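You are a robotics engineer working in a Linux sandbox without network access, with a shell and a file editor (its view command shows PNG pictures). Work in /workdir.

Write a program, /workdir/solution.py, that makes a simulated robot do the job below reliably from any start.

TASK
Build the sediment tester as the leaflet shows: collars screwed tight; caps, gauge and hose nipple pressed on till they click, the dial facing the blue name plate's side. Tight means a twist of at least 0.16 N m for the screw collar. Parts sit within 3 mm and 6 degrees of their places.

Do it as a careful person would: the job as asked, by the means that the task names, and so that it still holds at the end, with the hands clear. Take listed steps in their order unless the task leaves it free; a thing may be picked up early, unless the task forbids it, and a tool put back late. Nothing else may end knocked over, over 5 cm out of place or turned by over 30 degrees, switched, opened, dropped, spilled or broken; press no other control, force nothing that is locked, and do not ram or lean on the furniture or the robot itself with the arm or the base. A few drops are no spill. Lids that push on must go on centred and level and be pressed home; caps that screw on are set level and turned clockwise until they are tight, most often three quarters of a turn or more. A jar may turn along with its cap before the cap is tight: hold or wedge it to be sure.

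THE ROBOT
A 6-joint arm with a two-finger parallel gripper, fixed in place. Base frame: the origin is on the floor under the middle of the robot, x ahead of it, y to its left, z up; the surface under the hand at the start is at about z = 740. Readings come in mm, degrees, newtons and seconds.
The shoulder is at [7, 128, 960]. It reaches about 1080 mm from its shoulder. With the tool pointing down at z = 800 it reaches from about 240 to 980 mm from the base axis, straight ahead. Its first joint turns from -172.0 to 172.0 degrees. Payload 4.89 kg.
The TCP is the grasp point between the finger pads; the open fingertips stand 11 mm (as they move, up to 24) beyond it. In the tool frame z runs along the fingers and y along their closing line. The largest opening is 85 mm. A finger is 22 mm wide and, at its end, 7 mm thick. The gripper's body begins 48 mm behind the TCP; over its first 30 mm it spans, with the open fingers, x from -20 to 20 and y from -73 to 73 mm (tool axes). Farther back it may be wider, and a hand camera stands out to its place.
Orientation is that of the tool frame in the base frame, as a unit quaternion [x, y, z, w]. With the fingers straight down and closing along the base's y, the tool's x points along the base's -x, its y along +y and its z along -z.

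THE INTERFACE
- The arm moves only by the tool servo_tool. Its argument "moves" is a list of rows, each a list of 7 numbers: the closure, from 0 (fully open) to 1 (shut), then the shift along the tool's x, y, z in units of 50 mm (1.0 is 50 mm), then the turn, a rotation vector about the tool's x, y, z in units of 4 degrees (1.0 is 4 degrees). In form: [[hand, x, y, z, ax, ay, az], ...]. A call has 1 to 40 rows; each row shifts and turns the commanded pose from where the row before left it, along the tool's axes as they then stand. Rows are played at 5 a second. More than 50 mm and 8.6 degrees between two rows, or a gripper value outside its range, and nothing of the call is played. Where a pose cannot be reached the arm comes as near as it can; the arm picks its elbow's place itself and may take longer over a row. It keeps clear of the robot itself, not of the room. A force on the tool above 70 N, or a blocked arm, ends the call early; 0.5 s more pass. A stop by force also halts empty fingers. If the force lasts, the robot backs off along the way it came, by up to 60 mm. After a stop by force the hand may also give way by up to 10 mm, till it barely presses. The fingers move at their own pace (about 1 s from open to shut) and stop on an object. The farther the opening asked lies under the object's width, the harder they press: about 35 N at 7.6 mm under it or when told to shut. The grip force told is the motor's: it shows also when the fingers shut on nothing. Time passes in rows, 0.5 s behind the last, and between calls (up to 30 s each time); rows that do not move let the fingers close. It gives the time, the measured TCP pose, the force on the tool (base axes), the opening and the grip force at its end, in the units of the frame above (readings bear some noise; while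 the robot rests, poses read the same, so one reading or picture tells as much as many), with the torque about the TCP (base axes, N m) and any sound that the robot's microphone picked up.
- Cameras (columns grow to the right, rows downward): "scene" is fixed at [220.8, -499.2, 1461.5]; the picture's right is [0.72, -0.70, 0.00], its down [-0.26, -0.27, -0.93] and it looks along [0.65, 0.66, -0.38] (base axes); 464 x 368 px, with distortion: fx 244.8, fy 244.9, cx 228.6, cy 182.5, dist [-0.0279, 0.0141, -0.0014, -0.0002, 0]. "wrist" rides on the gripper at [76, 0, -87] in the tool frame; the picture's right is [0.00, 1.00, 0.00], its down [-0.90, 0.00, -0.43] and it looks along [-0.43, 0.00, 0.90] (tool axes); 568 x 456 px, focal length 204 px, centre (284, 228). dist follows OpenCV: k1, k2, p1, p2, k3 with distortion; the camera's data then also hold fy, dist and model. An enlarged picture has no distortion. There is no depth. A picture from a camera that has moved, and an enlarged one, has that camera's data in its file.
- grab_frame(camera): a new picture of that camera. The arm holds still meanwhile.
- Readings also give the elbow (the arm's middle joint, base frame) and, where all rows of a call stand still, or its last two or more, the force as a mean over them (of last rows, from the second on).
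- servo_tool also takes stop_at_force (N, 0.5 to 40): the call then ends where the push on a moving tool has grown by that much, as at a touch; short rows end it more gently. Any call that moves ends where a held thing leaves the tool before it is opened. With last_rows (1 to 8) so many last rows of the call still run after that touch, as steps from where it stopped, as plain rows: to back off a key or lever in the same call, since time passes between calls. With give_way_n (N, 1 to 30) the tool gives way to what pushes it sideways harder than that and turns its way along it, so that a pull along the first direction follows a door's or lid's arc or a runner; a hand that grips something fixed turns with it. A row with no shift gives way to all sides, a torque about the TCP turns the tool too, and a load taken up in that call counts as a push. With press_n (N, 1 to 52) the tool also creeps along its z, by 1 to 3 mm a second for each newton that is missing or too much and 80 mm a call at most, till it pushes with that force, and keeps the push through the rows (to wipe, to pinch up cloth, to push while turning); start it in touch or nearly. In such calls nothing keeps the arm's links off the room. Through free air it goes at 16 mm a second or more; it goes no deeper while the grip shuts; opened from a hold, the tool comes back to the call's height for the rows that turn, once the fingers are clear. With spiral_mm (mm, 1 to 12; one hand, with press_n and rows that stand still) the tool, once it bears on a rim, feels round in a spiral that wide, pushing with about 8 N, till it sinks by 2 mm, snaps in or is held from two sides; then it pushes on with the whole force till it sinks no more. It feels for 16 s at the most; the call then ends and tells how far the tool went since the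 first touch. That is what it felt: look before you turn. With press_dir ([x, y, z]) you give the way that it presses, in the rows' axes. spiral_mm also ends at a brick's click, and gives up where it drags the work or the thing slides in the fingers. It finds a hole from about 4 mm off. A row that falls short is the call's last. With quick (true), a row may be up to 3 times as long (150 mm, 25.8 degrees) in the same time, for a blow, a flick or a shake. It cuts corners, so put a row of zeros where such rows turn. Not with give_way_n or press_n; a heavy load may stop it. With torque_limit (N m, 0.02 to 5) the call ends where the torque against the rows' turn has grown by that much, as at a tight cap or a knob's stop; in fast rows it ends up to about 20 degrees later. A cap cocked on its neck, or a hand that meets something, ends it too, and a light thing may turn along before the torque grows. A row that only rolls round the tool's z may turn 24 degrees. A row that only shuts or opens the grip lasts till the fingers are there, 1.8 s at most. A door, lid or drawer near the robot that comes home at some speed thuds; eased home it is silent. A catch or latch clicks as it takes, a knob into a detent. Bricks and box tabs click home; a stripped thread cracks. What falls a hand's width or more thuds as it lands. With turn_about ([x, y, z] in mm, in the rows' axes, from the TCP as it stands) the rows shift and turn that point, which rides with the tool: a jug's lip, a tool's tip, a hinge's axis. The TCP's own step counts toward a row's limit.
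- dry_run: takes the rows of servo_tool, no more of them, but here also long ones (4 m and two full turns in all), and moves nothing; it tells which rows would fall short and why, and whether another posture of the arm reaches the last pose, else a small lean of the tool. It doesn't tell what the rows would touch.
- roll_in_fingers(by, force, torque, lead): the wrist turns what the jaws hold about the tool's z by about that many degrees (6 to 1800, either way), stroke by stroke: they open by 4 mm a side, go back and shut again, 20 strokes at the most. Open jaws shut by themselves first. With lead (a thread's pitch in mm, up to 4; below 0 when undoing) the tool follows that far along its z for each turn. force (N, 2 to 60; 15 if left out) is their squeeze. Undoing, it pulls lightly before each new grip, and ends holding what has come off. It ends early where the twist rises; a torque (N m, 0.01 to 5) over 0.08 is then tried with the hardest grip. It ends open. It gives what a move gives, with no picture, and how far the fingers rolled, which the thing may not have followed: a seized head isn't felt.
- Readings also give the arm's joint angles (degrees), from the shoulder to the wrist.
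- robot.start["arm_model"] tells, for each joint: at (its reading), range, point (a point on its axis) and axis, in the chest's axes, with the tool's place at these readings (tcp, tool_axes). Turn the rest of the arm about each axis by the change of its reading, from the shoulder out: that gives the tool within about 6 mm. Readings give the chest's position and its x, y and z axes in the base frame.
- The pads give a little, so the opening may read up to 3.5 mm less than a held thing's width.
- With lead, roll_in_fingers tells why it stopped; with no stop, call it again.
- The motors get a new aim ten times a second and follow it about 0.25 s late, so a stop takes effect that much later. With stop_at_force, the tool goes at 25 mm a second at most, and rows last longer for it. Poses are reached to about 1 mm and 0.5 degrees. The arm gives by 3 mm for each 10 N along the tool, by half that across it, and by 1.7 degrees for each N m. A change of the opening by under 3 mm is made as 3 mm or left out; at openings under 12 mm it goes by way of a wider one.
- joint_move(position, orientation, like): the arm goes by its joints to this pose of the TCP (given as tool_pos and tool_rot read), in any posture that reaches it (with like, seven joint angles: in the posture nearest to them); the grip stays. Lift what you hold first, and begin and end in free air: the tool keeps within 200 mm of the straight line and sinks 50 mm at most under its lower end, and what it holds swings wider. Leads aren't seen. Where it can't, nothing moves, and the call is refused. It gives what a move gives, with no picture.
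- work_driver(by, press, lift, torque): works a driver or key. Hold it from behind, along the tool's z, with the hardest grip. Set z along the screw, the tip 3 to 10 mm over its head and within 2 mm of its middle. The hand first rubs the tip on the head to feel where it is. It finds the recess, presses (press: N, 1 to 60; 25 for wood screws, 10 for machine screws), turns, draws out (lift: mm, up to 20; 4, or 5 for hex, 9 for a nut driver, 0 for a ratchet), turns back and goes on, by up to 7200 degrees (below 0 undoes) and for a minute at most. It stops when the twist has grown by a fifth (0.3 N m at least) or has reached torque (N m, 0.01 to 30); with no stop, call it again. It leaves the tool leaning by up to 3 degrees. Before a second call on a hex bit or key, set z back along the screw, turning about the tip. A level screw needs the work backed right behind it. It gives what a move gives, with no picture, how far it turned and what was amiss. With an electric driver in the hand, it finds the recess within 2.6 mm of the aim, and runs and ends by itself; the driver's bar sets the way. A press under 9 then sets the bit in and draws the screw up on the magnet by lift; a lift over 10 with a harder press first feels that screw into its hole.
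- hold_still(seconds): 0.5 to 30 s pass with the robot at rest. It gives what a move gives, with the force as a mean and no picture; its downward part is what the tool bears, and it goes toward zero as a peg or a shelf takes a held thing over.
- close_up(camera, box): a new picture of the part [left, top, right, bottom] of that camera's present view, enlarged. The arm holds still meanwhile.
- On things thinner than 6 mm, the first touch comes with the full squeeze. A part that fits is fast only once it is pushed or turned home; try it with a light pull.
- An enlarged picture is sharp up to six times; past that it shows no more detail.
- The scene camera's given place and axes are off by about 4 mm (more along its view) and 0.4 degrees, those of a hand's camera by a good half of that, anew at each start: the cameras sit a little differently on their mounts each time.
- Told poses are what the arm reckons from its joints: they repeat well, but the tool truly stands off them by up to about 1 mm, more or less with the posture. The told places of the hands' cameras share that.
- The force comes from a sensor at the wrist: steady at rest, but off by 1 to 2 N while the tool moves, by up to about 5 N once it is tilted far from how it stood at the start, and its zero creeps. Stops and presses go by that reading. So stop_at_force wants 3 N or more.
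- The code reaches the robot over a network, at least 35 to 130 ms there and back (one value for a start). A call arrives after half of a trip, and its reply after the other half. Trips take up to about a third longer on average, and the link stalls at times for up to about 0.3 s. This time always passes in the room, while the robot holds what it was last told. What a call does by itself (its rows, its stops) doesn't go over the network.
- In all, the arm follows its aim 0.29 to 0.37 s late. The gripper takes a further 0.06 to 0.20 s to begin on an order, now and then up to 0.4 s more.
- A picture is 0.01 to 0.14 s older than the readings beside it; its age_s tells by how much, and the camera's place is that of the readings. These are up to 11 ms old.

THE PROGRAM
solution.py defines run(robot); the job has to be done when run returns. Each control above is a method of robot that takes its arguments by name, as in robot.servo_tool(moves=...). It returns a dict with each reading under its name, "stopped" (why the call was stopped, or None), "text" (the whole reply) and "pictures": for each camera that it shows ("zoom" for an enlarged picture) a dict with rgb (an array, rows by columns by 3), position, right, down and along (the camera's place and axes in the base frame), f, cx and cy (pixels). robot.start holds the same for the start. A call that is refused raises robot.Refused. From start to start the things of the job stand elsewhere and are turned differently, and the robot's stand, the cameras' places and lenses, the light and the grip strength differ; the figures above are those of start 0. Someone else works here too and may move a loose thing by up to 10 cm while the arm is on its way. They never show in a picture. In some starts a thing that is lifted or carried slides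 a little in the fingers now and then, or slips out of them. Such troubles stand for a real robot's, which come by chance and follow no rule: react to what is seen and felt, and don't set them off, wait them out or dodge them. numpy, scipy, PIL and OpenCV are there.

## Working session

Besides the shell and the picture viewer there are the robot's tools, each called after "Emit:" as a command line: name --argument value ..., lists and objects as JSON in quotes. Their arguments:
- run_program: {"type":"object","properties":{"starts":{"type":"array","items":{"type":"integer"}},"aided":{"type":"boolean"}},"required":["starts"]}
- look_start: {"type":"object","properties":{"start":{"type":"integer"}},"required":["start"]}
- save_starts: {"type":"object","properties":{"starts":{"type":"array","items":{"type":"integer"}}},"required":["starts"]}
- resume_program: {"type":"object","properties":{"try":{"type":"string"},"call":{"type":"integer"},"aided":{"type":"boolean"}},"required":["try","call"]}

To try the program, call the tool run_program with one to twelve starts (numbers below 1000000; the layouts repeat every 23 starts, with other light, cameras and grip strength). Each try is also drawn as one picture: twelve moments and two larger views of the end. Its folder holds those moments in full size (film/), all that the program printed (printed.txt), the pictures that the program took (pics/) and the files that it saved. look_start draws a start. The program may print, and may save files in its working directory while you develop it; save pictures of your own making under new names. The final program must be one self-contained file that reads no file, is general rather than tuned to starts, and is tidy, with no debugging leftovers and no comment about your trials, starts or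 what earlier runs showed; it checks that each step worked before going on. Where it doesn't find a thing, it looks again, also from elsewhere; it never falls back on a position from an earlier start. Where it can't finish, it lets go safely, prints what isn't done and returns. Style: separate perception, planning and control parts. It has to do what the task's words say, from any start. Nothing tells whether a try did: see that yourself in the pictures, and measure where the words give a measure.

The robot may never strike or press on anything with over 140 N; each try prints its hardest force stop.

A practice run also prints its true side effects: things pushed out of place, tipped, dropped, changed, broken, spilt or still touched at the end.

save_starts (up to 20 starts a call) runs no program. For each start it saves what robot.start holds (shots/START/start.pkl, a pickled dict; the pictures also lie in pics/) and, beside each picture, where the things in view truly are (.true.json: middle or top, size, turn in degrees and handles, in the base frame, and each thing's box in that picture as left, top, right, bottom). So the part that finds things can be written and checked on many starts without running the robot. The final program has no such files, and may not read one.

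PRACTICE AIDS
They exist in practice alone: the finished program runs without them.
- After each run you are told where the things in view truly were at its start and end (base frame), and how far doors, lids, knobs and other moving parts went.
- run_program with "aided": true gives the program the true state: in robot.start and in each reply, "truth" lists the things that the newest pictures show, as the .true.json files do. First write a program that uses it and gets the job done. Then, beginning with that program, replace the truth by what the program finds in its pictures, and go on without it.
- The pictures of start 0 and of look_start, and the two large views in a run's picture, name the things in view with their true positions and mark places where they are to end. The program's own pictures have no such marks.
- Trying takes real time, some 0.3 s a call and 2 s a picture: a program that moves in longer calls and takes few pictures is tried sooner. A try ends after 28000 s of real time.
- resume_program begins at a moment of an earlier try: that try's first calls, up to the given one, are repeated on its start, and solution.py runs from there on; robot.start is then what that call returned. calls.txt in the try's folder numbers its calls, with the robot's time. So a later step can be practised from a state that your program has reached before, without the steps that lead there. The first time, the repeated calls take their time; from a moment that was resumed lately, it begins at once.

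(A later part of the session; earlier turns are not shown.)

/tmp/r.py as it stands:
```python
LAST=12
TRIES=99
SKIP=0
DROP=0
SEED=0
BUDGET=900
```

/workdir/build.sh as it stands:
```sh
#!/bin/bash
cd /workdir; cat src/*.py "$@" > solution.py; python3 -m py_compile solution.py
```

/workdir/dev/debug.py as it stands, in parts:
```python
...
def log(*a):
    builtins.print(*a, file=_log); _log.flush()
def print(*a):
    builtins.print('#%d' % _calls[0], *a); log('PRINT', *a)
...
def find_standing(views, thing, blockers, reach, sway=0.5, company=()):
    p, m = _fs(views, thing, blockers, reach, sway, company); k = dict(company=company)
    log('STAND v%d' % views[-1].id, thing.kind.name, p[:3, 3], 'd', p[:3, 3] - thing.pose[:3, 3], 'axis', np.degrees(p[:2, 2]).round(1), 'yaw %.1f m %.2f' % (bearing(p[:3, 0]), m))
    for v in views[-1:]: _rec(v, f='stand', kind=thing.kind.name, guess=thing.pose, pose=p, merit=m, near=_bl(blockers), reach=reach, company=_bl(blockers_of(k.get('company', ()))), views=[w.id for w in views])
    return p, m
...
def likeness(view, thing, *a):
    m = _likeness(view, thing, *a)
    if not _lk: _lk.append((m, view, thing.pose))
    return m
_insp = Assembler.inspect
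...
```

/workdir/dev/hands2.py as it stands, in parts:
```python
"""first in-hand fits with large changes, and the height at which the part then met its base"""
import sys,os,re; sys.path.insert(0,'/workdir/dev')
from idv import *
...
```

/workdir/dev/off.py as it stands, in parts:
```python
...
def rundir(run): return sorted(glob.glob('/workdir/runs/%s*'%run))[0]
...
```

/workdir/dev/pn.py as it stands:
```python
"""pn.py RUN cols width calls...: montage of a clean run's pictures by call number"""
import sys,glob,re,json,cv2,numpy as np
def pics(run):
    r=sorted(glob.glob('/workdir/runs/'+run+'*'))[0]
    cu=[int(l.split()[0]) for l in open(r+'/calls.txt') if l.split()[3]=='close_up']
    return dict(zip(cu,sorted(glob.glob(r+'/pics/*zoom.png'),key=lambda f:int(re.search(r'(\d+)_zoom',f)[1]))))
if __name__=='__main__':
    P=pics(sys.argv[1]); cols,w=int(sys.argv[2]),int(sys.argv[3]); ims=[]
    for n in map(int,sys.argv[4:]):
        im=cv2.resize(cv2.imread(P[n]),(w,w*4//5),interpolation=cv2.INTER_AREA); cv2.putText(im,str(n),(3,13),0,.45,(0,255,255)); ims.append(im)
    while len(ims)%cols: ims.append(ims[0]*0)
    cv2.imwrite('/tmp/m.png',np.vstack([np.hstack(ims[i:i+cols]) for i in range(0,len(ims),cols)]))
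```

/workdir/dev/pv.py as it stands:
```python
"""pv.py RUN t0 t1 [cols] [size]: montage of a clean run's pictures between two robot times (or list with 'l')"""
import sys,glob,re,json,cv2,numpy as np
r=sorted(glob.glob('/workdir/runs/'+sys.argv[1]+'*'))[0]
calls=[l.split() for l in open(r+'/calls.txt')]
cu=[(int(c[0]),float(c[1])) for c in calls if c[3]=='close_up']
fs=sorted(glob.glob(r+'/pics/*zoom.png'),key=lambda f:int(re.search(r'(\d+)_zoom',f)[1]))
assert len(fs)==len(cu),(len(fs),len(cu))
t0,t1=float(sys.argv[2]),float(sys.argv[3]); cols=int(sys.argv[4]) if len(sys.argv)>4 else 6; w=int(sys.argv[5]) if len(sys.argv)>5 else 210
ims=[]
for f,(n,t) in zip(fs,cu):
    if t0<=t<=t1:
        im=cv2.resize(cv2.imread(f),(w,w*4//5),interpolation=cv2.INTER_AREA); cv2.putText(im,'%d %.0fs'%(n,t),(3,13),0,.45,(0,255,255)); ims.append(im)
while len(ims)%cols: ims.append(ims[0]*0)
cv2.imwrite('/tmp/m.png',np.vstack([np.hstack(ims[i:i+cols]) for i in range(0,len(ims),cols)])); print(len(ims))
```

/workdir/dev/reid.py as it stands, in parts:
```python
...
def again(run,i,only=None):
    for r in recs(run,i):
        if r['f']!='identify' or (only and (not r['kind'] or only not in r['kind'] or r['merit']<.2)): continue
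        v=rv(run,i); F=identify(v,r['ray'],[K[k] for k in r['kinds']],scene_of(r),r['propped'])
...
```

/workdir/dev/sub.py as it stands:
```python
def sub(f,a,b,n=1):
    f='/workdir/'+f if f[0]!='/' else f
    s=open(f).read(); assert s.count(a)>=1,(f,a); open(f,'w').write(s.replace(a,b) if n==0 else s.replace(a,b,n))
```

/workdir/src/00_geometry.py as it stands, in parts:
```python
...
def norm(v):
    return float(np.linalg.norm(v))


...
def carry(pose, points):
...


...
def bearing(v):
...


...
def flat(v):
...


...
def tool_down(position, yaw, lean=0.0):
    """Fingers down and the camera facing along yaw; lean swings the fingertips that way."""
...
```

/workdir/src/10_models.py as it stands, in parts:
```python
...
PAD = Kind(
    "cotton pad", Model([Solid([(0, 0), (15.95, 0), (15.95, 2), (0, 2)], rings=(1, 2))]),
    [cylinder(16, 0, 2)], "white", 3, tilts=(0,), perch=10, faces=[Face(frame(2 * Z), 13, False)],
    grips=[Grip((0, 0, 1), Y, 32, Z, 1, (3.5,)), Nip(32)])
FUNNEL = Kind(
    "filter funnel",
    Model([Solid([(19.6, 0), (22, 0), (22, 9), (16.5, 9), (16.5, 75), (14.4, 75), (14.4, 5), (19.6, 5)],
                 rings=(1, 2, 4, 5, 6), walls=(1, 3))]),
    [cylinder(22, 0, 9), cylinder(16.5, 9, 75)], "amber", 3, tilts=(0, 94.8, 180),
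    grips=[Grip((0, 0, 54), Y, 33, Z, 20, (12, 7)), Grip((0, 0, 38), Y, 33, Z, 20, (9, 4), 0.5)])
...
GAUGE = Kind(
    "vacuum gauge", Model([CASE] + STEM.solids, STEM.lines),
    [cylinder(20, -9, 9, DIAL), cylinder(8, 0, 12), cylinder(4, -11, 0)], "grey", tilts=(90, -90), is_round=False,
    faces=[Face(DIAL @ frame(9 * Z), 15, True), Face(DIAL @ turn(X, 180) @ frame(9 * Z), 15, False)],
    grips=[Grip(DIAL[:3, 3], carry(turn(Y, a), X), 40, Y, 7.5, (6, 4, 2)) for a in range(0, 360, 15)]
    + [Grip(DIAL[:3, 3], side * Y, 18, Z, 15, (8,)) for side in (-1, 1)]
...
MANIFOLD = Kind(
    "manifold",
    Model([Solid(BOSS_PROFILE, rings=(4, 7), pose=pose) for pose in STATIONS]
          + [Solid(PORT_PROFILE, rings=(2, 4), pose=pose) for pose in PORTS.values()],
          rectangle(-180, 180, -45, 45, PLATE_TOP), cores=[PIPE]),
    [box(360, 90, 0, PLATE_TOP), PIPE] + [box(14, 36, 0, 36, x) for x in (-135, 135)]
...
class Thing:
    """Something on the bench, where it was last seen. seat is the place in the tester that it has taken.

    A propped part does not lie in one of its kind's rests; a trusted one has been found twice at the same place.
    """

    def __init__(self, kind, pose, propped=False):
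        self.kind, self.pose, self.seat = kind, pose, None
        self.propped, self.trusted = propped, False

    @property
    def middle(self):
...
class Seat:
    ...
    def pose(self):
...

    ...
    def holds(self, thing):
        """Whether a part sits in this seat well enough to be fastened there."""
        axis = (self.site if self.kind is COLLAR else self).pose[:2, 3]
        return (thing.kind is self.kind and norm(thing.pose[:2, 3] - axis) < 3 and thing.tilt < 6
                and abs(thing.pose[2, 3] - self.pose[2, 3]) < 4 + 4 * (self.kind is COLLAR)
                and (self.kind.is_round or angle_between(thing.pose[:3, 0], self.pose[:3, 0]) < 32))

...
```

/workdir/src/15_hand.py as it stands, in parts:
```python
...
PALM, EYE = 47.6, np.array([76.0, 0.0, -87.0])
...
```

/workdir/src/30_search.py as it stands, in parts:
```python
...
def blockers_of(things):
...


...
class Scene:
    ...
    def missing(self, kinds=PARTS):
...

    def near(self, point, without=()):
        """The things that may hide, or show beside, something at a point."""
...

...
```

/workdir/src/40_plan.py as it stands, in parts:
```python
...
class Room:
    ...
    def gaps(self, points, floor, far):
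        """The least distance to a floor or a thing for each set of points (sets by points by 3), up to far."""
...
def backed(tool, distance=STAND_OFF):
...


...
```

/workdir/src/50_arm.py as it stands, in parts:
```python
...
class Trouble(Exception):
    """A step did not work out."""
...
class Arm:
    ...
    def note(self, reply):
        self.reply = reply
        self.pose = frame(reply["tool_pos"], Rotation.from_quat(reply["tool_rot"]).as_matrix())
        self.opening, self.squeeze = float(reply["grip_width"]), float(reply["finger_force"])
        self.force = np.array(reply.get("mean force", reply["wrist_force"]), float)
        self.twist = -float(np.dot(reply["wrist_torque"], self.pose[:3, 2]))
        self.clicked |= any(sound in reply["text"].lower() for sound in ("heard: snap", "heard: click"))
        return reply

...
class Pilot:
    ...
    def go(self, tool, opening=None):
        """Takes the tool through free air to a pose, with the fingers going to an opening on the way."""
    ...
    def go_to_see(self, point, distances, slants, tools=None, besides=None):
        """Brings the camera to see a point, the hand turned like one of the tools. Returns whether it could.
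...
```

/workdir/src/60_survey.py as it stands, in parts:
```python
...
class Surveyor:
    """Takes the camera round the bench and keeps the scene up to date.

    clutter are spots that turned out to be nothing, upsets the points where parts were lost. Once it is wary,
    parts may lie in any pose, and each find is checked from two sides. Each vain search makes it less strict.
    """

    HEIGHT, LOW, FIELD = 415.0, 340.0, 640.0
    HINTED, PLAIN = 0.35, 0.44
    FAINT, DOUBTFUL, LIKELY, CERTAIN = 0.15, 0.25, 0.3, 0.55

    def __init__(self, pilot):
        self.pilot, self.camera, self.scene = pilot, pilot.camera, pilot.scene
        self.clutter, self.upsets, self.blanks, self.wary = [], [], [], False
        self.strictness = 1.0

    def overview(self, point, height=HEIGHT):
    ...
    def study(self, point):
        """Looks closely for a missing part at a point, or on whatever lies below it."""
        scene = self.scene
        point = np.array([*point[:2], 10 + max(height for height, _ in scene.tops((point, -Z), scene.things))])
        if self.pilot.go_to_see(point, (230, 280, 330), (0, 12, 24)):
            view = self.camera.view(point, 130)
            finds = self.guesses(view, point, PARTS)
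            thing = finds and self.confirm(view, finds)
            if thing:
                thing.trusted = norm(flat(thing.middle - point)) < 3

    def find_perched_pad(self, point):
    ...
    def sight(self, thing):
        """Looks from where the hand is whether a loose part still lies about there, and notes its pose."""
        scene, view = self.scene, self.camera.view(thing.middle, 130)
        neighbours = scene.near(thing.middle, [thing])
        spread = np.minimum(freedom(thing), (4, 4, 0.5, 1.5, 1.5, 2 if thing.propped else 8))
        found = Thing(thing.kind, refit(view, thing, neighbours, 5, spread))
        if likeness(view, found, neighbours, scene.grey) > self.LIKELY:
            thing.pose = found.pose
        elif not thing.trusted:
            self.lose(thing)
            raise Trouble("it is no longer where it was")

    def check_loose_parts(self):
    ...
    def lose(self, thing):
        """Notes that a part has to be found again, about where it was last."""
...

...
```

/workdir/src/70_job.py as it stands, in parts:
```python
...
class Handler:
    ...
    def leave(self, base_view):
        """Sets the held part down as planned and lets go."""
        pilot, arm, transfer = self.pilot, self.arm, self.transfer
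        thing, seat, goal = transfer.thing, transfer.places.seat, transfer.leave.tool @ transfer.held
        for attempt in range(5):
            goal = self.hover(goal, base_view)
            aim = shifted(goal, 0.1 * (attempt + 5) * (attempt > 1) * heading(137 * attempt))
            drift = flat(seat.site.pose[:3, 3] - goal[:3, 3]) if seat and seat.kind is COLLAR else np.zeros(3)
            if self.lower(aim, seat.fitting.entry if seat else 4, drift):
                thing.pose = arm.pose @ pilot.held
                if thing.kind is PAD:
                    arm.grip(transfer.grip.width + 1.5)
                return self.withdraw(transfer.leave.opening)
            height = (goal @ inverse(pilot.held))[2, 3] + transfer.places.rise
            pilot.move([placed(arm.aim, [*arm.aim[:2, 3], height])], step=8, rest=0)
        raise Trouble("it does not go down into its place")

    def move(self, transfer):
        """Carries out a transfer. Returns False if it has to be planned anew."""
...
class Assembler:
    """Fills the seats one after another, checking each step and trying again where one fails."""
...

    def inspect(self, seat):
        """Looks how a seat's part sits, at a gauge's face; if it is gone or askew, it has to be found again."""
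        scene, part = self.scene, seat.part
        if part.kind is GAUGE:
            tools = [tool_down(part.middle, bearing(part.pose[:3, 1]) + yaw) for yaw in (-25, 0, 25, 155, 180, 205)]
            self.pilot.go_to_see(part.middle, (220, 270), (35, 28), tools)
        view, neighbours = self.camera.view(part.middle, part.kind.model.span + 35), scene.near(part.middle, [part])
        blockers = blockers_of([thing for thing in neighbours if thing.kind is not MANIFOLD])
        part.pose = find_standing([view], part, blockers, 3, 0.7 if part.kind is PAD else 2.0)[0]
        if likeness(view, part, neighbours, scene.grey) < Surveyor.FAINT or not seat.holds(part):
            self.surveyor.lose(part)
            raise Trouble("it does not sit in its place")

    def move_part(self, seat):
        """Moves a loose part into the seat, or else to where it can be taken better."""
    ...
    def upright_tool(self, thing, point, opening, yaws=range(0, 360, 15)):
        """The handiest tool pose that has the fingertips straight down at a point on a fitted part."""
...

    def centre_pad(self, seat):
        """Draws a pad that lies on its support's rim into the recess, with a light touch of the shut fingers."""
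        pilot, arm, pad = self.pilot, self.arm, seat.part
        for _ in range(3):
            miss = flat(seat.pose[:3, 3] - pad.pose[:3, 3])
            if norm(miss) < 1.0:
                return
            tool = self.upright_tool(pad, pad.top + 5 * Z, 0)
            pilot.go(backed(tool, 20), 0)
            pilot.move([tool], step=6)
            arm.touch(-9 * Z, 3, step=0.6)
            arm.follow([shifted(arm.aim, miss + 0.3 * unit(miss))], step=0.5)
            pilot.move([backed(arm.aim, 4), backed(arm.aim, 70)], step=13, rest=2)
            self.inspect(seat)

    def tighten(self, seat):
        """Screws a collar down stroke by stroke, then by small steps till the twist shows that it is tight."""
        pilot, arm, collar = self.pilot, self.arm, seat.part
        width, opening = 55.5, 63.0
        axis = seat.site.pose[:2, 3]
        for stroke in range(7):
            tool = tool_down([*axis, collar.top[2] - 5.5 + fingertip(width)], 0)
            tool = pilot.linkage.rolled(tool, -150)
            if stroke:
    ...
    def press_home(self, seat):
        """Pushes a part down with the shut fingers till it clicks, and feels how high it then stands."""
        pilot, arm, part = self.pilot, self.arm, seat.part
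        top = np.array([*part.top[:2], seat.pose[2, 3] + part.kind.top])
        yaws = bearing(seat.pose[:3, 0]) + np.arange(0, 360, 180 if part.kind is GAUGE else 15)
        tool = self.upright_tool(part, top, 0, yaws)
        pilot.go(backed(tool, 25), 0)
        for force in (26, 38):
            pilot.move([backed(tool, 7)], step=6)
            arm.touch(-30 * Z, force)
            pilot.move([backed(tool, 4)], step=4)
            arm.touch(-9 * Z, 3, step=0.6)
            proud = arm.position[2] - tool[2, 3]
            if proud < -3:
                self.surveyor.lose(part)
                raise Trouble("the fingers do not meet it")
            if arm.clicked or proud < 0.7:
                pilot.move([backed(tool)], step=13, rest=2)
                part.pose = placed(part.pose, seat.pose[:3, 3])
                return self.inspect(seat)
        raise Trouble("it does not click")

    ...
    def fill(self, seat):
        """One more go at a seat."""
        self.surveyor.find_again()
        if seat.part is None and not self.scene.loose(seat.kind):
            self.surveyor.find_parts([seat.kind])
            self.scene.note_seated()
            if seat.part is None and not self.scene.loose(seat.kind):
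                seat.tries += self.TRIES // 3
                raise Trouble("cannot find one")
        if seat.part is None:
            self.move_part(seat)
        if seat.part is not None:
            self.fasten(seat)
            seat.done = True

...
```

View /tmp/m.png

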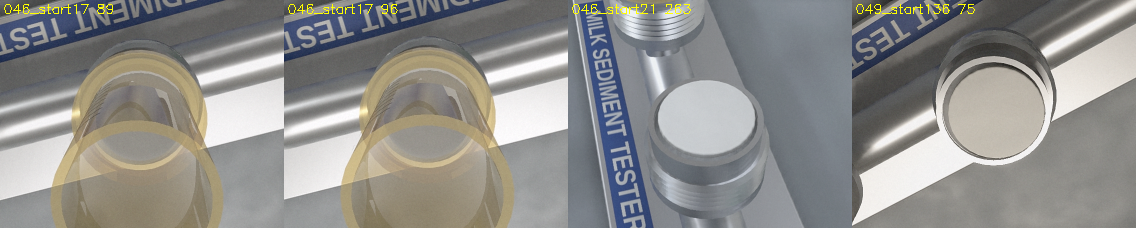

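```bash
cd /workdir && grep -n "inspect\|INSPECT" -A4 dev/debug.py | head -30; python3 - <<'E'
import sys; sys.path.insert(0,'dev')
from sub import sub
J='src/70_job.py'
sub(J,'''    def inspect(self, seat):
        """Looks how a seat's part sits, at a gauge's face; if it is gone or askew, it has to be found again."""
        scene, part = self.scene, seat.part
        if part.kind is GAUGE:
            tools = [tool_down(part.middle, bearing(part.pose[:3, 1]) + yaw) for yaw in (-25, 0, 25, 155, 180, 205)]
            self.pilot.go_to_see(part.middle, (220, 270), (35, 28), tools)
        view, neighbours = self.camera.view(part.middle, part.kind.model.span + 35), scene.near(part.middle, [part])
        blockers = blockers_of([thing for thing in neighbours if thing.kind is not MANIFOLD])
        part.pose = find_standing([view], part, blockers, 3, 0.7 if part.kind is PAD else 2.0)[0]
        if likeness(view, part, neighbours, scene.grey) < Surveyor.FAINT or not seat.holds(part):
            self.surveyor.lose(part)
            raise Trouble("it does not sit in its place")
''','''    def sits(self, seat):
        """Looks from where the hand is whether a seat's part sits there. If so, notes its pose."""
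        scene, part = self.scene, seat.part
        view, neighbours = self.camera.view(part.middle, part.kind.model.span + 35), scene.near(part.middle, [part])
        blockers = blockers_of([thing for thing in neighbours if thing.kind is not MANIFOLD])
        reach, sway = (7, 0.7) if part.kind is PAD else (3, 2.0)
        found = Thing(part.kind, find_standing([view], part, blockers, reach, sway)[0])
        seen = likeness(view, found, neighbours, scene.grey) > Surveyor.FAINT and seat.holds(found)
        part.pose = found.pose if seen else part.pose
        return seen

    def inspect(self, seat):
        """Looks how a seat's part sits, if need be from elsewhere; if it is gone or askew, it has to be found again.

        A gauge has to show one of its faces.
        """
        part, tools = seat.part, None
        if part.kind is GAUGE:
            tools = [tool_down(part.middle, bearing(part.pose[:3, 1]) + yaw) for yaw in (-25, 0, 25, 155, 180, 205)]
            self.pilot.go_to_see(part.middle, (220, 270), (35, 28), tools)
        if self.sits(seat):
            return
        eye = carry(self.arm.pose, self.camera.mount[:3, 3])
        if not (self.pilot.go_to_see(part.middle, (220, 270), (28, 20), tools, besides=eye) and self.sits(seat)):
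            self.surveyor.lose(part)
            raise Trouble("the %s does not sit in its place" % part.kind.name)
''')
sub(J,'''        for _ in range(3):
            miss = flat(seat.pose[:3, 3] - pad.pose[:3, 3])
            if norm(miss) < 1.0:
                return
            tool = self.upright_tool(pad''','''        for attempt in range(4):
            miss = flat(seat.pose[:3, 3] - pad.pose[:3, 3])
            if norm(miss) < 1.0 + 0.3 * attempt:
                return
            tool = self.upright_tool(pad''')
sub(J,'''            pilot.move([backed(arm.aim, 4), backed(arm.aim, 70)], step=13, rest=2)
            self.inspect(seat)

''','''            pilot.move([backed(arm.aim, 4), backed(arm.aim, 70)], step=13, rest=2)
            self.inspect(seat)
        raise Trouble("the pad does not come to the middle")

    def check_pad(self, pad):
        """Before the funnel covers it, looks whether a pad has been pushed aside since, and draws it back."""
        if self.pilot.go_to_see(pad.middle, (160, 200, 250), (20, 8)):
            self.inspect(pad.seat)
            self.centre_pad(pad.seat)

''')
sub(J,'''        if seat.part is None:
            self.move_part(seat)
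''','''        if seat.part is None:
            if seat.kind is FUNNEL and not self.scene.missing([FUNNEL]):
                self.check_pad(seat.stack[PAD])
            self.move_part(seat)
''')
sub(J,'''        """Sets the held part down as planned and lets go."""''','''        """Sets the held part down as planned and lets go. A funnel has one go, as a miss may drag the pad under it."""''')
sub(J,'''        for attempt in range(5):
            goal = self.hover''','''        for attempt in range(1 if thing.kind is FUNNEL else 5):
            goal = self.hover''')
sub('src/10_models.py','''        return (thing.kind is self.kind and norm(thing.pose[:2, 3] - axis) < 3 and thing.tilt < 6
''','''        return (thing.kind is self.kind and norm(thing.pose[:2, 3] - axis) < 3 + 4 * (self.kind is PAD) and thing.tilt < 6
''')
E
grep -n "def viewpoint" -A 22 src/40*.py; sed -n '/^class Camera/,/^class Pilot/p' src/50*.py | sed -n 8,45p
```

```text
104:_insp = Assembler.inspect
105-def _i(self, seat):
106-    _lk.clear(); part = seat.part
107-    try: _insp(self, seat)
108:    finally: log('INSPECT', part.kind.name, 'off', part.pose[:3, 3] - seat.pose[:3, 3], 'tilt %.1f m %.2f' % (part.tilt, _lk[0][0] if _lk else -1))
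109:Assembler.inspect = _i
110-_nt = Planner.next_transfer
111-def _t(self, seat):
112-    t0 = time.process_time(); p = _nt(self, seat)
113-    d = lambda st: 'lean %.0f roll %.0f open %.0f c %.1f' % (angle_between(st.tool[:3, 2], -Z), self.linkage.roll(st.tool), st.opening, st.cost)
146:    def viewpoint(self, tools, costs, point, near, besides=None):
147-        """Of the tool poses, the free one that sees a point best and is handiest coming from the pose near; or None.
148-
149-        besides is an eye that has seen the point already, and is kept away from.
150-        """
151-        eyes, linkage = tools[:, :3, 3] + tools[:, :3, :3] @ EYE, self.linkage
152-        costs = costs + linkage.strain(tools) + np.abs(linkage.posture(tools)[0] - linkage.roll(near)) / 60
153-        costs += 12 * self.hidden(eyes, point)
154-        if besides is not None:
155-            costs += [max(35 - angle_between(eye - point, besides - point), 0) / 3 for eye in eyes]
156-        for index in np.argsort(costs):
157-            if np.isfinite(costs[index]) and self.clearance(tools[[index]], 85, spacing=8.0)[0] > 15:
158-                return tools[index]
159-        return None
160-
161-
162-class Holds:
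163-    """The ways to hold a kind of part: its poses in the tool frame, with the grips and costs of these holds."""
164-
165-    def __init__(self, kind):
166-        self.kind = kind
167-        self.grips, tools, costs = zip(*((grip, *tool) for grip in kind.grips for tool in grip.tools()))
168-        self.inverses, self.poses, self.costs = np.array(tools), np.linalg.inv(tools), np.array(costs)
        self.size = np.array(picture["rgb"].shape[1::-1], float)
        self.mount = inverse(arm.pose) @ self.told_pose(picture)
        self.sightings = 1
        self.error = np.eye(4)

    @staticmethod
    def told_pose(picture):
        axes = np.column_stack([picture["right"], picture["down"], picture["along"]])
        return frame(picture["position"], Rotation.from_matrix(axes).as_matrix())

    def view(self, point=None, width=None):
        """A new picture: the whole view, or one enlarged to show so many mm around a point."""
        if point is None:
            picture = self.robot.grab_frame(camera="wrist")["pictures"]["wrist"]
        else:
            local = carry(inverse(self.arm.pose @ self.mount @ self.error), point)
            depth = max(local[2], 20.0)
            off_axis = np.hypot(1, norm(local[:2]) / depth)
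            half = self.size / 2 / np.clip(self.size[1] * depth / (self.f * width * off_axis), 1, 6)
            middle = np.clip(self.centre + self.f * local[:2] / depth, half, self.size - half)
            box = [float(c) for c in (*(middle - half), *(middle + half))]
            picture = self.robot.close_up(camera="wrist", box=box)["pictures"]["zoom"]
        told = self.told_pose(picture)
        self.sightings += 1
        self.mount = blend(self.mount, inverse(self.arm.pose) @ told, 1 / self.sightings)
        pose = placed(told, (told[:3, 3] + carry(self.arm.pose, self.mount[:3, 3])) / 2)
        return View(picture["rgb"], pose @ self.error, picture["f"], picture["cx"], picture["cy"],
                    pose @ inverse(self.mount), self.arm.opening)

    def facing(self, tool, point, distance, slant):
        """The tool, shifted to have a point so far from the camera, slant degrees from its z toward the fingers."""
        sight = np.array([-np.sin(np.radians(slant)), 0, np.cos(np.radians(slant))])
        return placed(tool, point - tool[:3, :3] @ (self.mount[:3, 3] + distance * sight))


class Pilot:
```

```bash
cd /workdir && python3 - <<'E'
import sys,glob,re; sys.path.insert(0,'dev')
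from sub import sub
J='src/70_job.py'
sub(J,'''        eye = carry(self.arm.pose, self.camera.mount[:3, 3])
''','''        eye = carry(self.arm.pose, EYE)
''')
for f in sorted(glob.glob('runs/049_*/log.txt')):
    L=open(f).read(); print(f[14:17],len(re.findall('heard: snap',L)),len(re.findall('heard: pop',L)),end=' | ')
E
echo; awk '/^SEAT 12 /{p=1} /^SEAT 13 /{p=0} p' runs/049_start133/log.txt | cut -c1-200 | tail -16; grep -B3 -A4 "heard: snap" runs/049_start133/log.txt | cut -c1-120 | tail -18
```

```text
128 0 0 | 129 5 0 | 130 5 0 | 131 5 0 | 132 5 0 | 133 5 0 | 134 5 0 | 135 5 0 | 136 5 0 | 137 5 0 | 138 0 0 | 139 5 0 | 
   #457 t931 [697.5 332.  919.6] F [-1.3  0.3  0.9] Tw 0.02 w 38.9 37.5 stopped in row 12: the force on the tool changed by as much as was asked; the commanded pose now lies on the r
LOWER True [0.06 0.09 1.48] F [-1.3  0.3  0.9]
   #458 t932 [697.5 332.1 919.7] F [-1.1  0.1  0.2] Tw 0.01 w 54.0 0.0
   #459 t934 [697.4 332.3 969.4] F [-1.5  0.4 -0.3] Tw 0.01 w 54.0 0.1
   view 115
STAND v115 dust cap [697.69 331.97 894.29] d [-0.11  0.09 -0.17] axis [-0.5 -0.3] yaw -157.1 m 0.75
INSPECT dust cap off [-0.05  0.18  1.31] tilt 0.6 m 0.62
   #461 t937 [697.3 331.5 953.4] F [-0.8  0.4 -0.1] Tw 0.01 w 0.0 26.8
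   #462 t939 [697.3 331.7 935.5] F [-1.5  0.5 -0.6] Tw 0.02 w 0.0 27.1
   #463 t943 [698.  332.1 928.8] F [-1.4 -0.3  3.1] Tw 0.04 w 0.0 27.9 heard: snap stopped in row 19: the force on the tool changed by as much as was asked; the commanded pose now lies on the r
   #464 t945 [697.4 332.1 932.2] F [-1.4  0.5 -0.6] Tw 0.01 w 0.0 27.0
   #465 t947 [697.3 332.  929.1] F [-0.8  0.2  0.4] Tw 0.02 w 0.0 26.6 stopped in row 9: the force on the tool changed by as much as was asked; the commanded pose now lies on the ro
   #466 t949 [697.1 331.5 978.8] F [-1.1  0.1 -0.3] Tw -0.00 w 0.0 27.3
   view 116
STAND v116 dust cap [698.49 331.94 893.08] d [0.76 0.14 0.1 ] axis [-0.5 -0.3] yaw -157.1 m 0.78
INSPECT dust cap off [0.76 0.14 0.1 ] tilt 0.6 m 0.72
--
   #568 t1154 [601.1 455.8 899.4] F [-1.2  0.  -0.4] Tw 0.00 w 30.0 0.1
   #569 t1156 [600.9 455.9 898.4] F [-1.1  0.5 -0.4] Tw 0.01 w 0.0 30.3
   #570 t1158 [601.2 455.8 880.2] F [-1.1  0.6  0.9] Tw 0.02 w 0.0 30.5
   #571 t1162 [601.5 456.1 872.8] F [-2.6  0.   2.2] Tw 0.03 w 0.0 30.8 heard: snap stopped in row 19: the force on the 
   #572 t1164 [600.8 455.8 876.4] F [-1.7 -0.2 -0.8] Tw 0.01 w 0.0 30.2
   #573 t1166 [600.7 455.9 873.2] F [-0.9  0.6  0. ] Tw 0.02 w 0.0 30.6 stopped in row 11: the force on the tool changed
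   #574 t1168 [601.4 455.7 923.1] F [-1.7  0.5 -0.5] Tw 0.00 w 0.0 30.6
   #575 t1172 [561.4 424.8 911.1] F [-1.2  0.7  0.1] Tw 0.00 w 85.3 0.0
--
INSPECT hose nipple off [0.04 0.4  0.37] tilt 0.4 m 0.48
   #639 t1319 [795.8 207.1 881.3] F [-1.   0.1  0. ] Tw 0.03 w 0.0 30.6
   #640 t1321 [795.9 207.1 863.3] F [-0.6  0.3 -0.7] Tw 0.03 w 0.0 30.8
   #641 t1325 [795.8 207.2 855.9] F [-2.   0.5  3.3] Tw 0.04 w 0.0 30.8 heard: snap stopped in row 19: the force on the 
   #642 t1327 [794.9 206.5 859.8] F [-1.5  0.3 -0.9] Tw 0.03 w 0.0 30.9
   #643 t1330 [794.4 206.4 856. ] F [-0.2  1.1 -0.2] Tw 0.02 w 0.0 30.7 stopped in row 11: the force on the tool changed
   #644 t1332 [795.  207.1 906.8] F [-1.4  0.2 -0.6] Tw -0.00 w 0.0 30.7
   view 146
```

```bash
cd /workdir && python3 - <<'E'
import sys,glob,re; sys.path.insert(0,'dev')
from sub import sub
J='src/70_job.py'
sub(J,'''            if arm.clicked or proud < 0.7:
                pilot.move([backed(tool)], step=13, rest=2)
''','''            if arm.clicked or (force > 30 and proud < 0.7):
                arm.clicked = False
                pilot.move([backed(tool)], step=13, rest=2)
''')
sub(J,'''        """Pushes a part down with the shut fingers till it clicks, and feels how high it then stands."""''','''        """Pushes a part down with the shut fingers till it clicks, or till a harder push shows that it is home already."""''')
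sub('dev/debug.py','''_insp = Assembler.inspect''','''_insp = Assembler.sits''')
sub('dev/debug.py','''    try: _insp(self, seat)''','''    try: return _insp(self, seat)''')
sub('dev/debug.py','''Assembler.inspect = _i''','''Assembler.sits = _i''')
E
ls runs/052_start151/*.pkl | tr '\n' ' '; sed -n 1,12p dev/mk.py; python3 dev/pn.py 051_start151 1 100 235; cat > /tmp/p3.py <<'E'
import sys; sys.path.insert(0,'/workdir/dev')
from off import *
import re
L=open(rundir('052_start151')+'/log.txt').read(); L=L[L.index('SEAT 8 filter funnel try 2'):]
print(re.findall(r'STAND v.*',L)[:2])
E
python3 /tmp/p3.py
```

```text
runs/052_start151/s00.pkl runs/052_start151/s01.pkl runs/052_start151/s02.pkl runs/052_start151/s03.pkl runs/052_start151/s04.pkl runs/052_start151/s05.pkl runs/052_start151/s06.pkl runs/052_start151/s07.pkl runs/052_start151/s08.pkl runs/052_start151/s0802.pkl runs/052_start151/s09.pkl runs/052_start151/s10.pkl runs/052_start151/s11.pkl runs/052_start151/s12.pkl """mk.py [RUN FIRST] [last=N]: builds a dev solution.py, resuming from a saved seat"""
import sys,glob,base64,pickle,subprocess
a=[x for x in sys.argv[1:] if '=' not in x]; o=dict(x.split('=') for x in sys.argv[1:] if '=' in x)
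t='LAST=%s\nTRIES=%s\nSKIP=%s\nDROP=%s\nSEED=%s\nBUDGET=%s\n'%(o.get('last',99),o.get('tries',99),o.get('skip',0),o.get('drop',0),o.get('seed',0),o.get('budget',400))
if a:
    d=glob.glob('/workdir/runs/%s*'%a[0])[0]; raw=open(d+'/s%s.pkl'%a[1].zfill(2),'rb').read()
    t+='STATE=%r\n'%base64.b64encode(raw); print('resume',d,'call',pickle.loads(raw)['calls'])
open('/tmp/r.py','w').write(t+(open(o['extra']).read() if 'extra' in o else ''))
subprocess.run(['/workdir/build.sh','dev/debug.py','/tmp/r.py'])
['STAND v92 pad support [712.41 305.43 818.34] d [-0.43  0.21 -0.12] axis [ 1.4 -1.1] yaw 9.5 m 0.42', 'STAND v94 pad support [712.34 305.47 818.15] d [-0.06  0.05 -0.19] axis [ 1.6 -1.1] yaw 9.6 m 0.45']
```

```bash
cd /workdir && python3 dev/mk.py 052_start151 0802 last=9 budget=900
```

```text
resume /workdir/runs/052_start151 call 279
```

Emit:
resume_program --try "052_start151" --call 279

```text
start 151: the program ran to its end; ended at 624 s after 58 calls; force stops 0; side effects: none; picture: runs/053_start151/film.png
truly, at the start (base frame, mm): tester manifold middle [657.0, 374.0, 780.0], turned -50.0 degrees; pad support middle [391.0, 790.0, 752.0], turned -66.0 degrees; cotton pad middle [330.0, 605.0, 771.0], turned -45.0 degrees; filter funnel middle [956.0, 220.0, 797.0], turned -57.0 degrees; pad support middle [480.0, 659.0, 758.0], turned -45.0 degrees; cotton pad middle [378.0, 557.0, 771.0], turned -45.0 degrees; filter funnel middle [1003.0, 149.0, 797.0], turned -57.0 degrees; pad support middle [528.0, 610.0, 758.0], turned -45.0 degrees; cotton pad middle [426.0, 509.0, 771.0], turned -45.0 degrees; filter funnel middle [1049.0, 78.0, 797.0], turned -57.0 degrees; screw collar middle [896.0, 181.0, 774.0], turned -57.0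 degrees; dust cap middle [381.0, 656.0, 766.0], turned -45.0 degrees; screw collar middle [942.0, 110.0, 774.0], turned -57.0 degrees; dust cap middle [429.0, 608.0, 766.0], turned -45.0 degrees; screw collar middle [989.0, 39.0, 774.0], turned -57.0 degrees; dust cap middle [477.0, 560.0, 766.0], turned -45.0 degrees
truly, at the end (base frame, mm): tester manifold middle [657.0, 374.0, 780.0], turned -50.0 degrees; cotton pad middle [713.0, 305.0, 830.0], turned -80.0 degrees; filter funnel middle [657.0, 374.0, 863.0], turned 103.0 degrees; filter funnel middle [599.0, 443.0, 863.0], turned 133.0 degrees; filter funnel middle [714.0, 306.0, 863.0], turned 51.0 degrees; screw collar middle [896.0, 181.0, 774.0], turned -57.0 degrees; dust cap middle [381.0, 656.0, 766.0], turned -45.0 degrees; screw collar middle [942.0, 110.0, 774.0], turned -57.0 degrees; dust cap middle [429.0, 608.0, 766.0], turned -45.0 degrees; screw collar middle [989.0, 39.0, 774.0], turned -57.0 degrees; dust cap middle [477.0, 560.0, 766.0], turned -45.0 degrees; vacuum gauge middle [850.0, 17.0, 749.0], turned -4.0 degrees; hose nipple middle [807.0, 52.0, 749.0], turned -170.0 degrees; leaflet middle [818.0, 586.0, 873.0], turned -57.0 degrees; funnel board middle [942.0, 110.0, 750.0], turned -57.0 degrees
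#297 filter funnel: a move ended early (stopped in row 4: the force on the tool changed by as much as was asked; the commanded pose now lies on the row's line, as far along as the tool got)
#308 filter funnel: the fingers do not close on it
#337 'stop for development'
#337 views 107 real 178 cpu 18
```

```bash
cd /workdir && cut -c1-165 runs/053_start151/log.txt | grep -v "^   view" | head -64
```

```text
   #279 t499 [1017.7   70.1  864.3] F [-1.8 -1.  -0.3] Tw -0.02 w 47.1 0.2
SEAT 8 filter funnel try 1 call 279 20:21:33 cpu 1
   #280 t501 [913.5  47.4 856.2] F [-2.5 -1.2 -0.3] Tw -0.02 w 85.1 0.0
IDENT v90  [1051.   78.] 0.67 filter funnel [1048.2   78.1  796.1] tilt 0 dir 0 1s
IDENT v90 P [1051.   78.] 0.67 P filter funnel [1048.2   78.1  796. ] tilt 0 dir 0 | 0.14 P filter funnel [1023.9   78.3  803.9] tilt 152 dir 14 2s
   #282 t506 [1005.5   80.6  911.5] F [-1.  -0.6  0.1] Tw 0.00 w 85.1 0.0
CROSS v90 v91 2 0.67 filter funnel [1047.9   78.1  796.4] tilt 0 dir 0 | 0.59 P filter funnel [1047.9   78.2  796.4] tilt 0 dir 0
   #284 t510 [702.4 287.9 891.9] F [-1.  -0.1  0.6] Tw -0.02 w 85.1 0.1
STAND v92 cotton pad [711.35 305.82 828.04] d [-2.72  0.89  0.23] axis [-0.2  0.4] yaw -50.3 m 0.72
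INSPECT cotton pad off [-1.83  0.92  0.69] tilt 0.4 m 0.58
   #286 t515 [712.3 306.4 878.3] F [-0.6 -0.2  1. ] Tw -0.02 w 0.0 21.1
   #287 t517 [711.7 305.9 858.6] F [-0.5 -0.7  1.2] Tw -0.01 w 0.0 20.8
   #288 t520 [712.  306.3 853.7] F [-0.4  0.1  1.4] Tw -0.01 w 0.0 17.9 stopped in row 13: the force on the tool changed by as much as was asked; the commanded pose 
   #289 t522 [713.9 304.8 853.8] F [-0.6  0.2  1.1] Tw -0.02 w 0.0 18.8
   #290 t524 [714.2 305.3 923.6] F [-0.9 -0.2  0.4] Tw -0.03 w 0.0 21.4
STAND v93 cotton pad [712.54 305.12 827.76] d [ 1.19 -0.7  -0.28] axis [-0. -0.] yaw -50.3 m 0.78
INSPECT cotton pad off [-0.64  0.21  0.41] tilt 0.0 m 0.67
PLAN 0.2s filter funnel [1047.9   78.1  796.4] tilt 0 dir 0 seat [-15.  -0.  49.] [ 0.4  0.  -0.9] | lean 22 roll 161 open 47 c 2.7 | lean 23 roll 4 open 47 c 1.3
   #292 t527 [756.2 312.3 879.1] F [-1.1  0.6  2.3] Tw -0.02 w 85.1 0.0
STAND v94 pad support [712.47 305.32 817.8 ] d [-0.37  0.1  -0.66] axis [ 2.2 -2. ] yaw 9.6 m 0.47
   #294 t536 [1024.5   72.2  857.3] F [-1.3 -0.9  0. ] Tw -0.01 w 47.1 0.1
   #295 t537 [1024.5   72.2  857.2] F [-1.4 -0.9  0.1] Tw 0.01 w 47.1 0.1
SIGHT v95 filter funnel [1047.9   78.1  796.4] tilt 0 dir -165 d [0. 0. 0.] rot 0.0 m 0.00
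   #297 t539 [1027.9   73.3  851.9] F [-1.3 -0.7  1.2] Tw -0.01 w 47.1 0.1 stopped in row 4: the force on the tool changed by as much as was asked; the commanded pos
PRINT filter funnel: a move ended early (stopped in row 4: the force on the tool changed by as much as was asked; the commanded pose now lies on the row's line, as f
   #298 t540 [1027.3   72.4  852.1] F [-1.4 -1.   2.1] Tw -0.03 w 47.1 0.3
   #299 t543 [1008.2   67.9  897.5] F [-1.  -0.5 -0.4] Tw -0.03 w 47.1 0.1
SEAT 8 filter funnel try 2 call 299 20:22:35 cpu 7
   #300 t547 [700.  287.9 890.3] F [-0.9  0.1  0.7] Tw -0.01 w 85.1 0.1
STAND v96 cotton pad [712.34 305.33 827.75] d [-0.2   0.21 -0.02] axis [0.2 0.1] yaw -50.3 m 0.72
INSPECT cotton pad off [-0.53  0.37  1.06] tilt 0.2 m 0.58
PLAN 0.1s filter funnel [1047.9   78.1  796.4] tilt 0 dir -165 seat [-21.  -0.  66.] [ 0.4  0.  -0.9] | lean 22 roll -168 open 47 c 3.1 | lean 23 roll 16 open 47 c 1
   #302 t552 [757.1 301.4 878. ] F [-1.2  0.4  1.4] Tw -0.02 w 85.1 0.1
STAND v97 pad support [712.42 305.46 817.7 ] d [-0.05  0.14 -0.1 ] axis [ 2.4 -1.9] yaw 9.6 m 0.48
   #304 t558 [1023.4   83.6  872.5] F [-0.9 -0.2 -0. ] Tw -0.02 w 47.1 0.0
SIGHT v98 filter funnel [1047.9   78.1  796.4] tilt 0 dir -15 d [0. 0. 0.] rot 0.0 m 0.00
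   #306 t561 [1039.4   80.3  834.3] F [-1.1 -0.4  0.3] Tw -0.01 w 47.1 0.0
   #307 t563 [1042.6   79.9  828.1] F [-1.5 -0.3  0. ] Tw -0.01 w 47.1 0.0
   #308 t565 [1042.5   79.9  828.1] F [-1.4 -0.5  0.3] Tw -0.01 w 19.4 0.0
LOSE filter funnel [1047.9   78.1  796.4] tilt 0 dir -15
PRINT filter funnel: the fingers do not close on it
   #309 t566 [1042.5   79.9  828.1] F [-1.4 -0.5  0.1] Tw 0.00 w 19.4 0.1
SEAT 8 filter funnel try 3 call 309 20:23:03 cpu 8
   #310 t568 [917.1 106.8 860.1] F [-2.  -1.2 -0.1] Tw -0.03 w 85.1 0.0
IDENT v99  [1053.   79.]  1s
IDENT v99 P [1053.   79.] 0.17 P filter funnel [1011.7   90.8  803.3] tilt 39 dir -172 | 0.13 P filter funnel [1015.    90.2  803. ] tilt 14 dir -85 3s
   #312 t580 [ 887.6   88.2 1067.1] F [-1.4  0.4  1.1] Tw -0.03 w 85.1 0.1
FIX v100 funnel board funnel board [942.5 109.5 749.1] tilt 0 dir 123 0.75
SEARCH v100 [936. 107.] ['funnel']
IDENT v101  [1010.   92.] 0.71 filter funnel [989.9  87.7 796.3] tilt 0 dir 0 1s
IDENT v101 P [1010.   92.] 0.70 P filter funnel [989.6  87.6 797. ] tilt 0 dir 0 2s
   #315 t586 [912.7  75.6 891.3] F [-1.2 -0.9  0.3] Tw 0.00 w 85.1 0.0
CROSS v101 v102 2 0.62 filter funnel [990.1  87.8 795.8] tilt 0 dir 0 | 0.55 P filter funnel [990.1  87.8 795.7] tilt 0 dir 0
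   #317 t589 [731.9 315.7 893.2] F [-1.1  0.1  0.6] Tw -0.01 w 85.1 0.1
STAND v103 cotton pad [712.5  305.03 827.76] d [ 0.17 -0.3   0.01] axis [-0.1 -0.2] yaw -50.3 m 0.72
INSPECT cotton pad off [-0.35 -0.08  1.18] tilt 0.2 m 0.58
PLAN 0.1s filter funnel [990.1  87.8 795.8] tilt 0 dir 0 seat [-14.  -0.  63.] [ 0.3  0.  -1. ] | lean 15 roll 146 open 47 c 1.4 | lean 15 roll 4 open 47 c 0.9
   #319 t591 [749.8 311.5 882.9] F [-0.8  0.6  1.4] Tw -0.02 w 85.1 0.0
STAND v104 pad support [712.14 305.73 818.75] d [-0.29  0.28  1.05] axis [ 2.8 -2.5] yaw 9.6 m 0.63
   #321 t597 [977.4  80.3 870.3] F [-0.8 -0.8  0.2] Tw -0.01 w 47.1 0.1
SIGHT v105 filter funnel [989.4  88.  796.1] tilt 0 dir -150 d [-0.72  0.29  0.28] rot 0.2 m 0.73
   #323 t600 [985.5  86.1 830.2] F [-1.5 -0.9  0.9] Tw -0.01 w 47.1 0.1
   #324 t602 [987.2  87.2 823.2] F [-1.  -0.8  0.8] Tw -0.02 w 47.1 0.0
   #325 t603 [987.2  87.1 823.4] F [-1.2 -0.6  1. ] Tw -0.01 w 32.3 27.7
```

```bash
cd /workdir && python3 - <<'E'
import sys; sys.path.insert(0,'dev')
from sub import sub
S='src/60_survey.py'
sub(S,'''    clutter are spots that turned out to be nothing, upsets the points where parts were lost. Once it is wary,
    parts may lie in any pose, and each find is checked from two sides. Each vain search makes it less strict.
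''','''    clutter are spots that turned out to be nothing, upsets the points where parts were lost, gaps those where
    a part did not show from the hand. Once it is wary, parts may lie in any pose, and each find is checked
    from two sides. Each vain search makes it less strict.
''')
sub(S,'''        self.clutter, self.upsets, self.blanks, self.wary = [], [], [], False
        self.strictness = 1.0
''','''        self.clutter, self.upsets, self.gaps, self.blanks = [], [], [], []
        self.wary, self.strictness = False, 1.0
''')
sub(S,'''                thing.trusted = norm(flat(thing.middle - point)) < 3
''','''                thing.trusted = any(norm(flat(thing.middle - gap)) < 3 for gap in self.gaps)
''')
sub(S,'''        elif not thing.trusted:
            self.lose(thing)
''','''        elif not thing.trusted:
            self.gaps.append(thing.middle)
            self.lose(thing)
''')
sub('src/10_models.py','a trusted one has been found twice at the same place.','a trusted one was found again just where it had not shown.')
E
grep -n "clutter\|upsets" dev/debug.py dev/plan.py | head; for s in 154 156 160; do echo $s $(grep hold_still runs/051_start$s/calls.txt | awk '{print $1":"$2}'); done
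```

```text
dev/debug.py:125:                     done=[s.done for s in sc.seats], upsets=a.surveyor.upsets, wary=a.surveyor.wary, tried=a.planner.tried,
dev/debug.py:190:            a.surveyor.upsets, a.surveyor.wary, a.planner.tried = d.get('upsets', []), d.get('wary', False), d.get('tried', [])
154 457:887.4 541:1067.7 560:1120.8 578:1182.0
156 330:605.8 444:881.8 554:1089.2
160 539:1070.0
```

```bash
cd /workdir && python3 dev/pv.py 051_start156 868 905 8 160 && cp /tmp/m.png /tmp/a.png && python3 dev/pv.py 051_start160 1045 1112 8 160 && python3 -c "
import cv2,numpy as np
cv2.imwrite('/tmp/m.png',np.vstack([cv2.imread('/tmp/a.png'),cv2.imread('/tmp/m.png')]))"
```

```text
8
8
```

View /tmp/m.png

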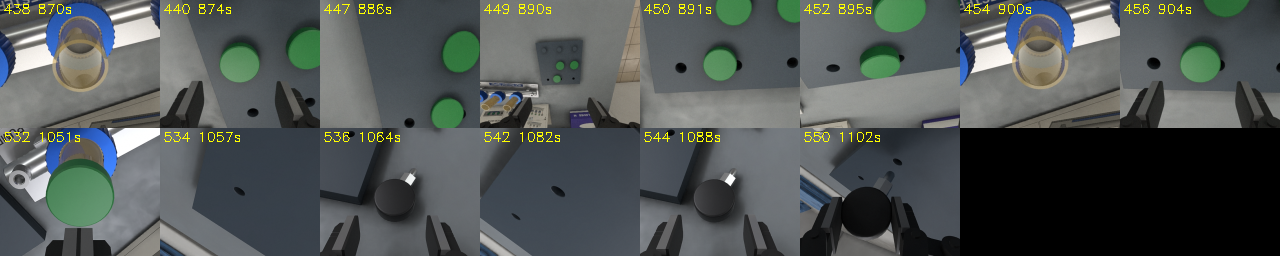

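```bash
cd /workdir
python3 dev/mk.py budget=1100
```

```text
(no output)
```

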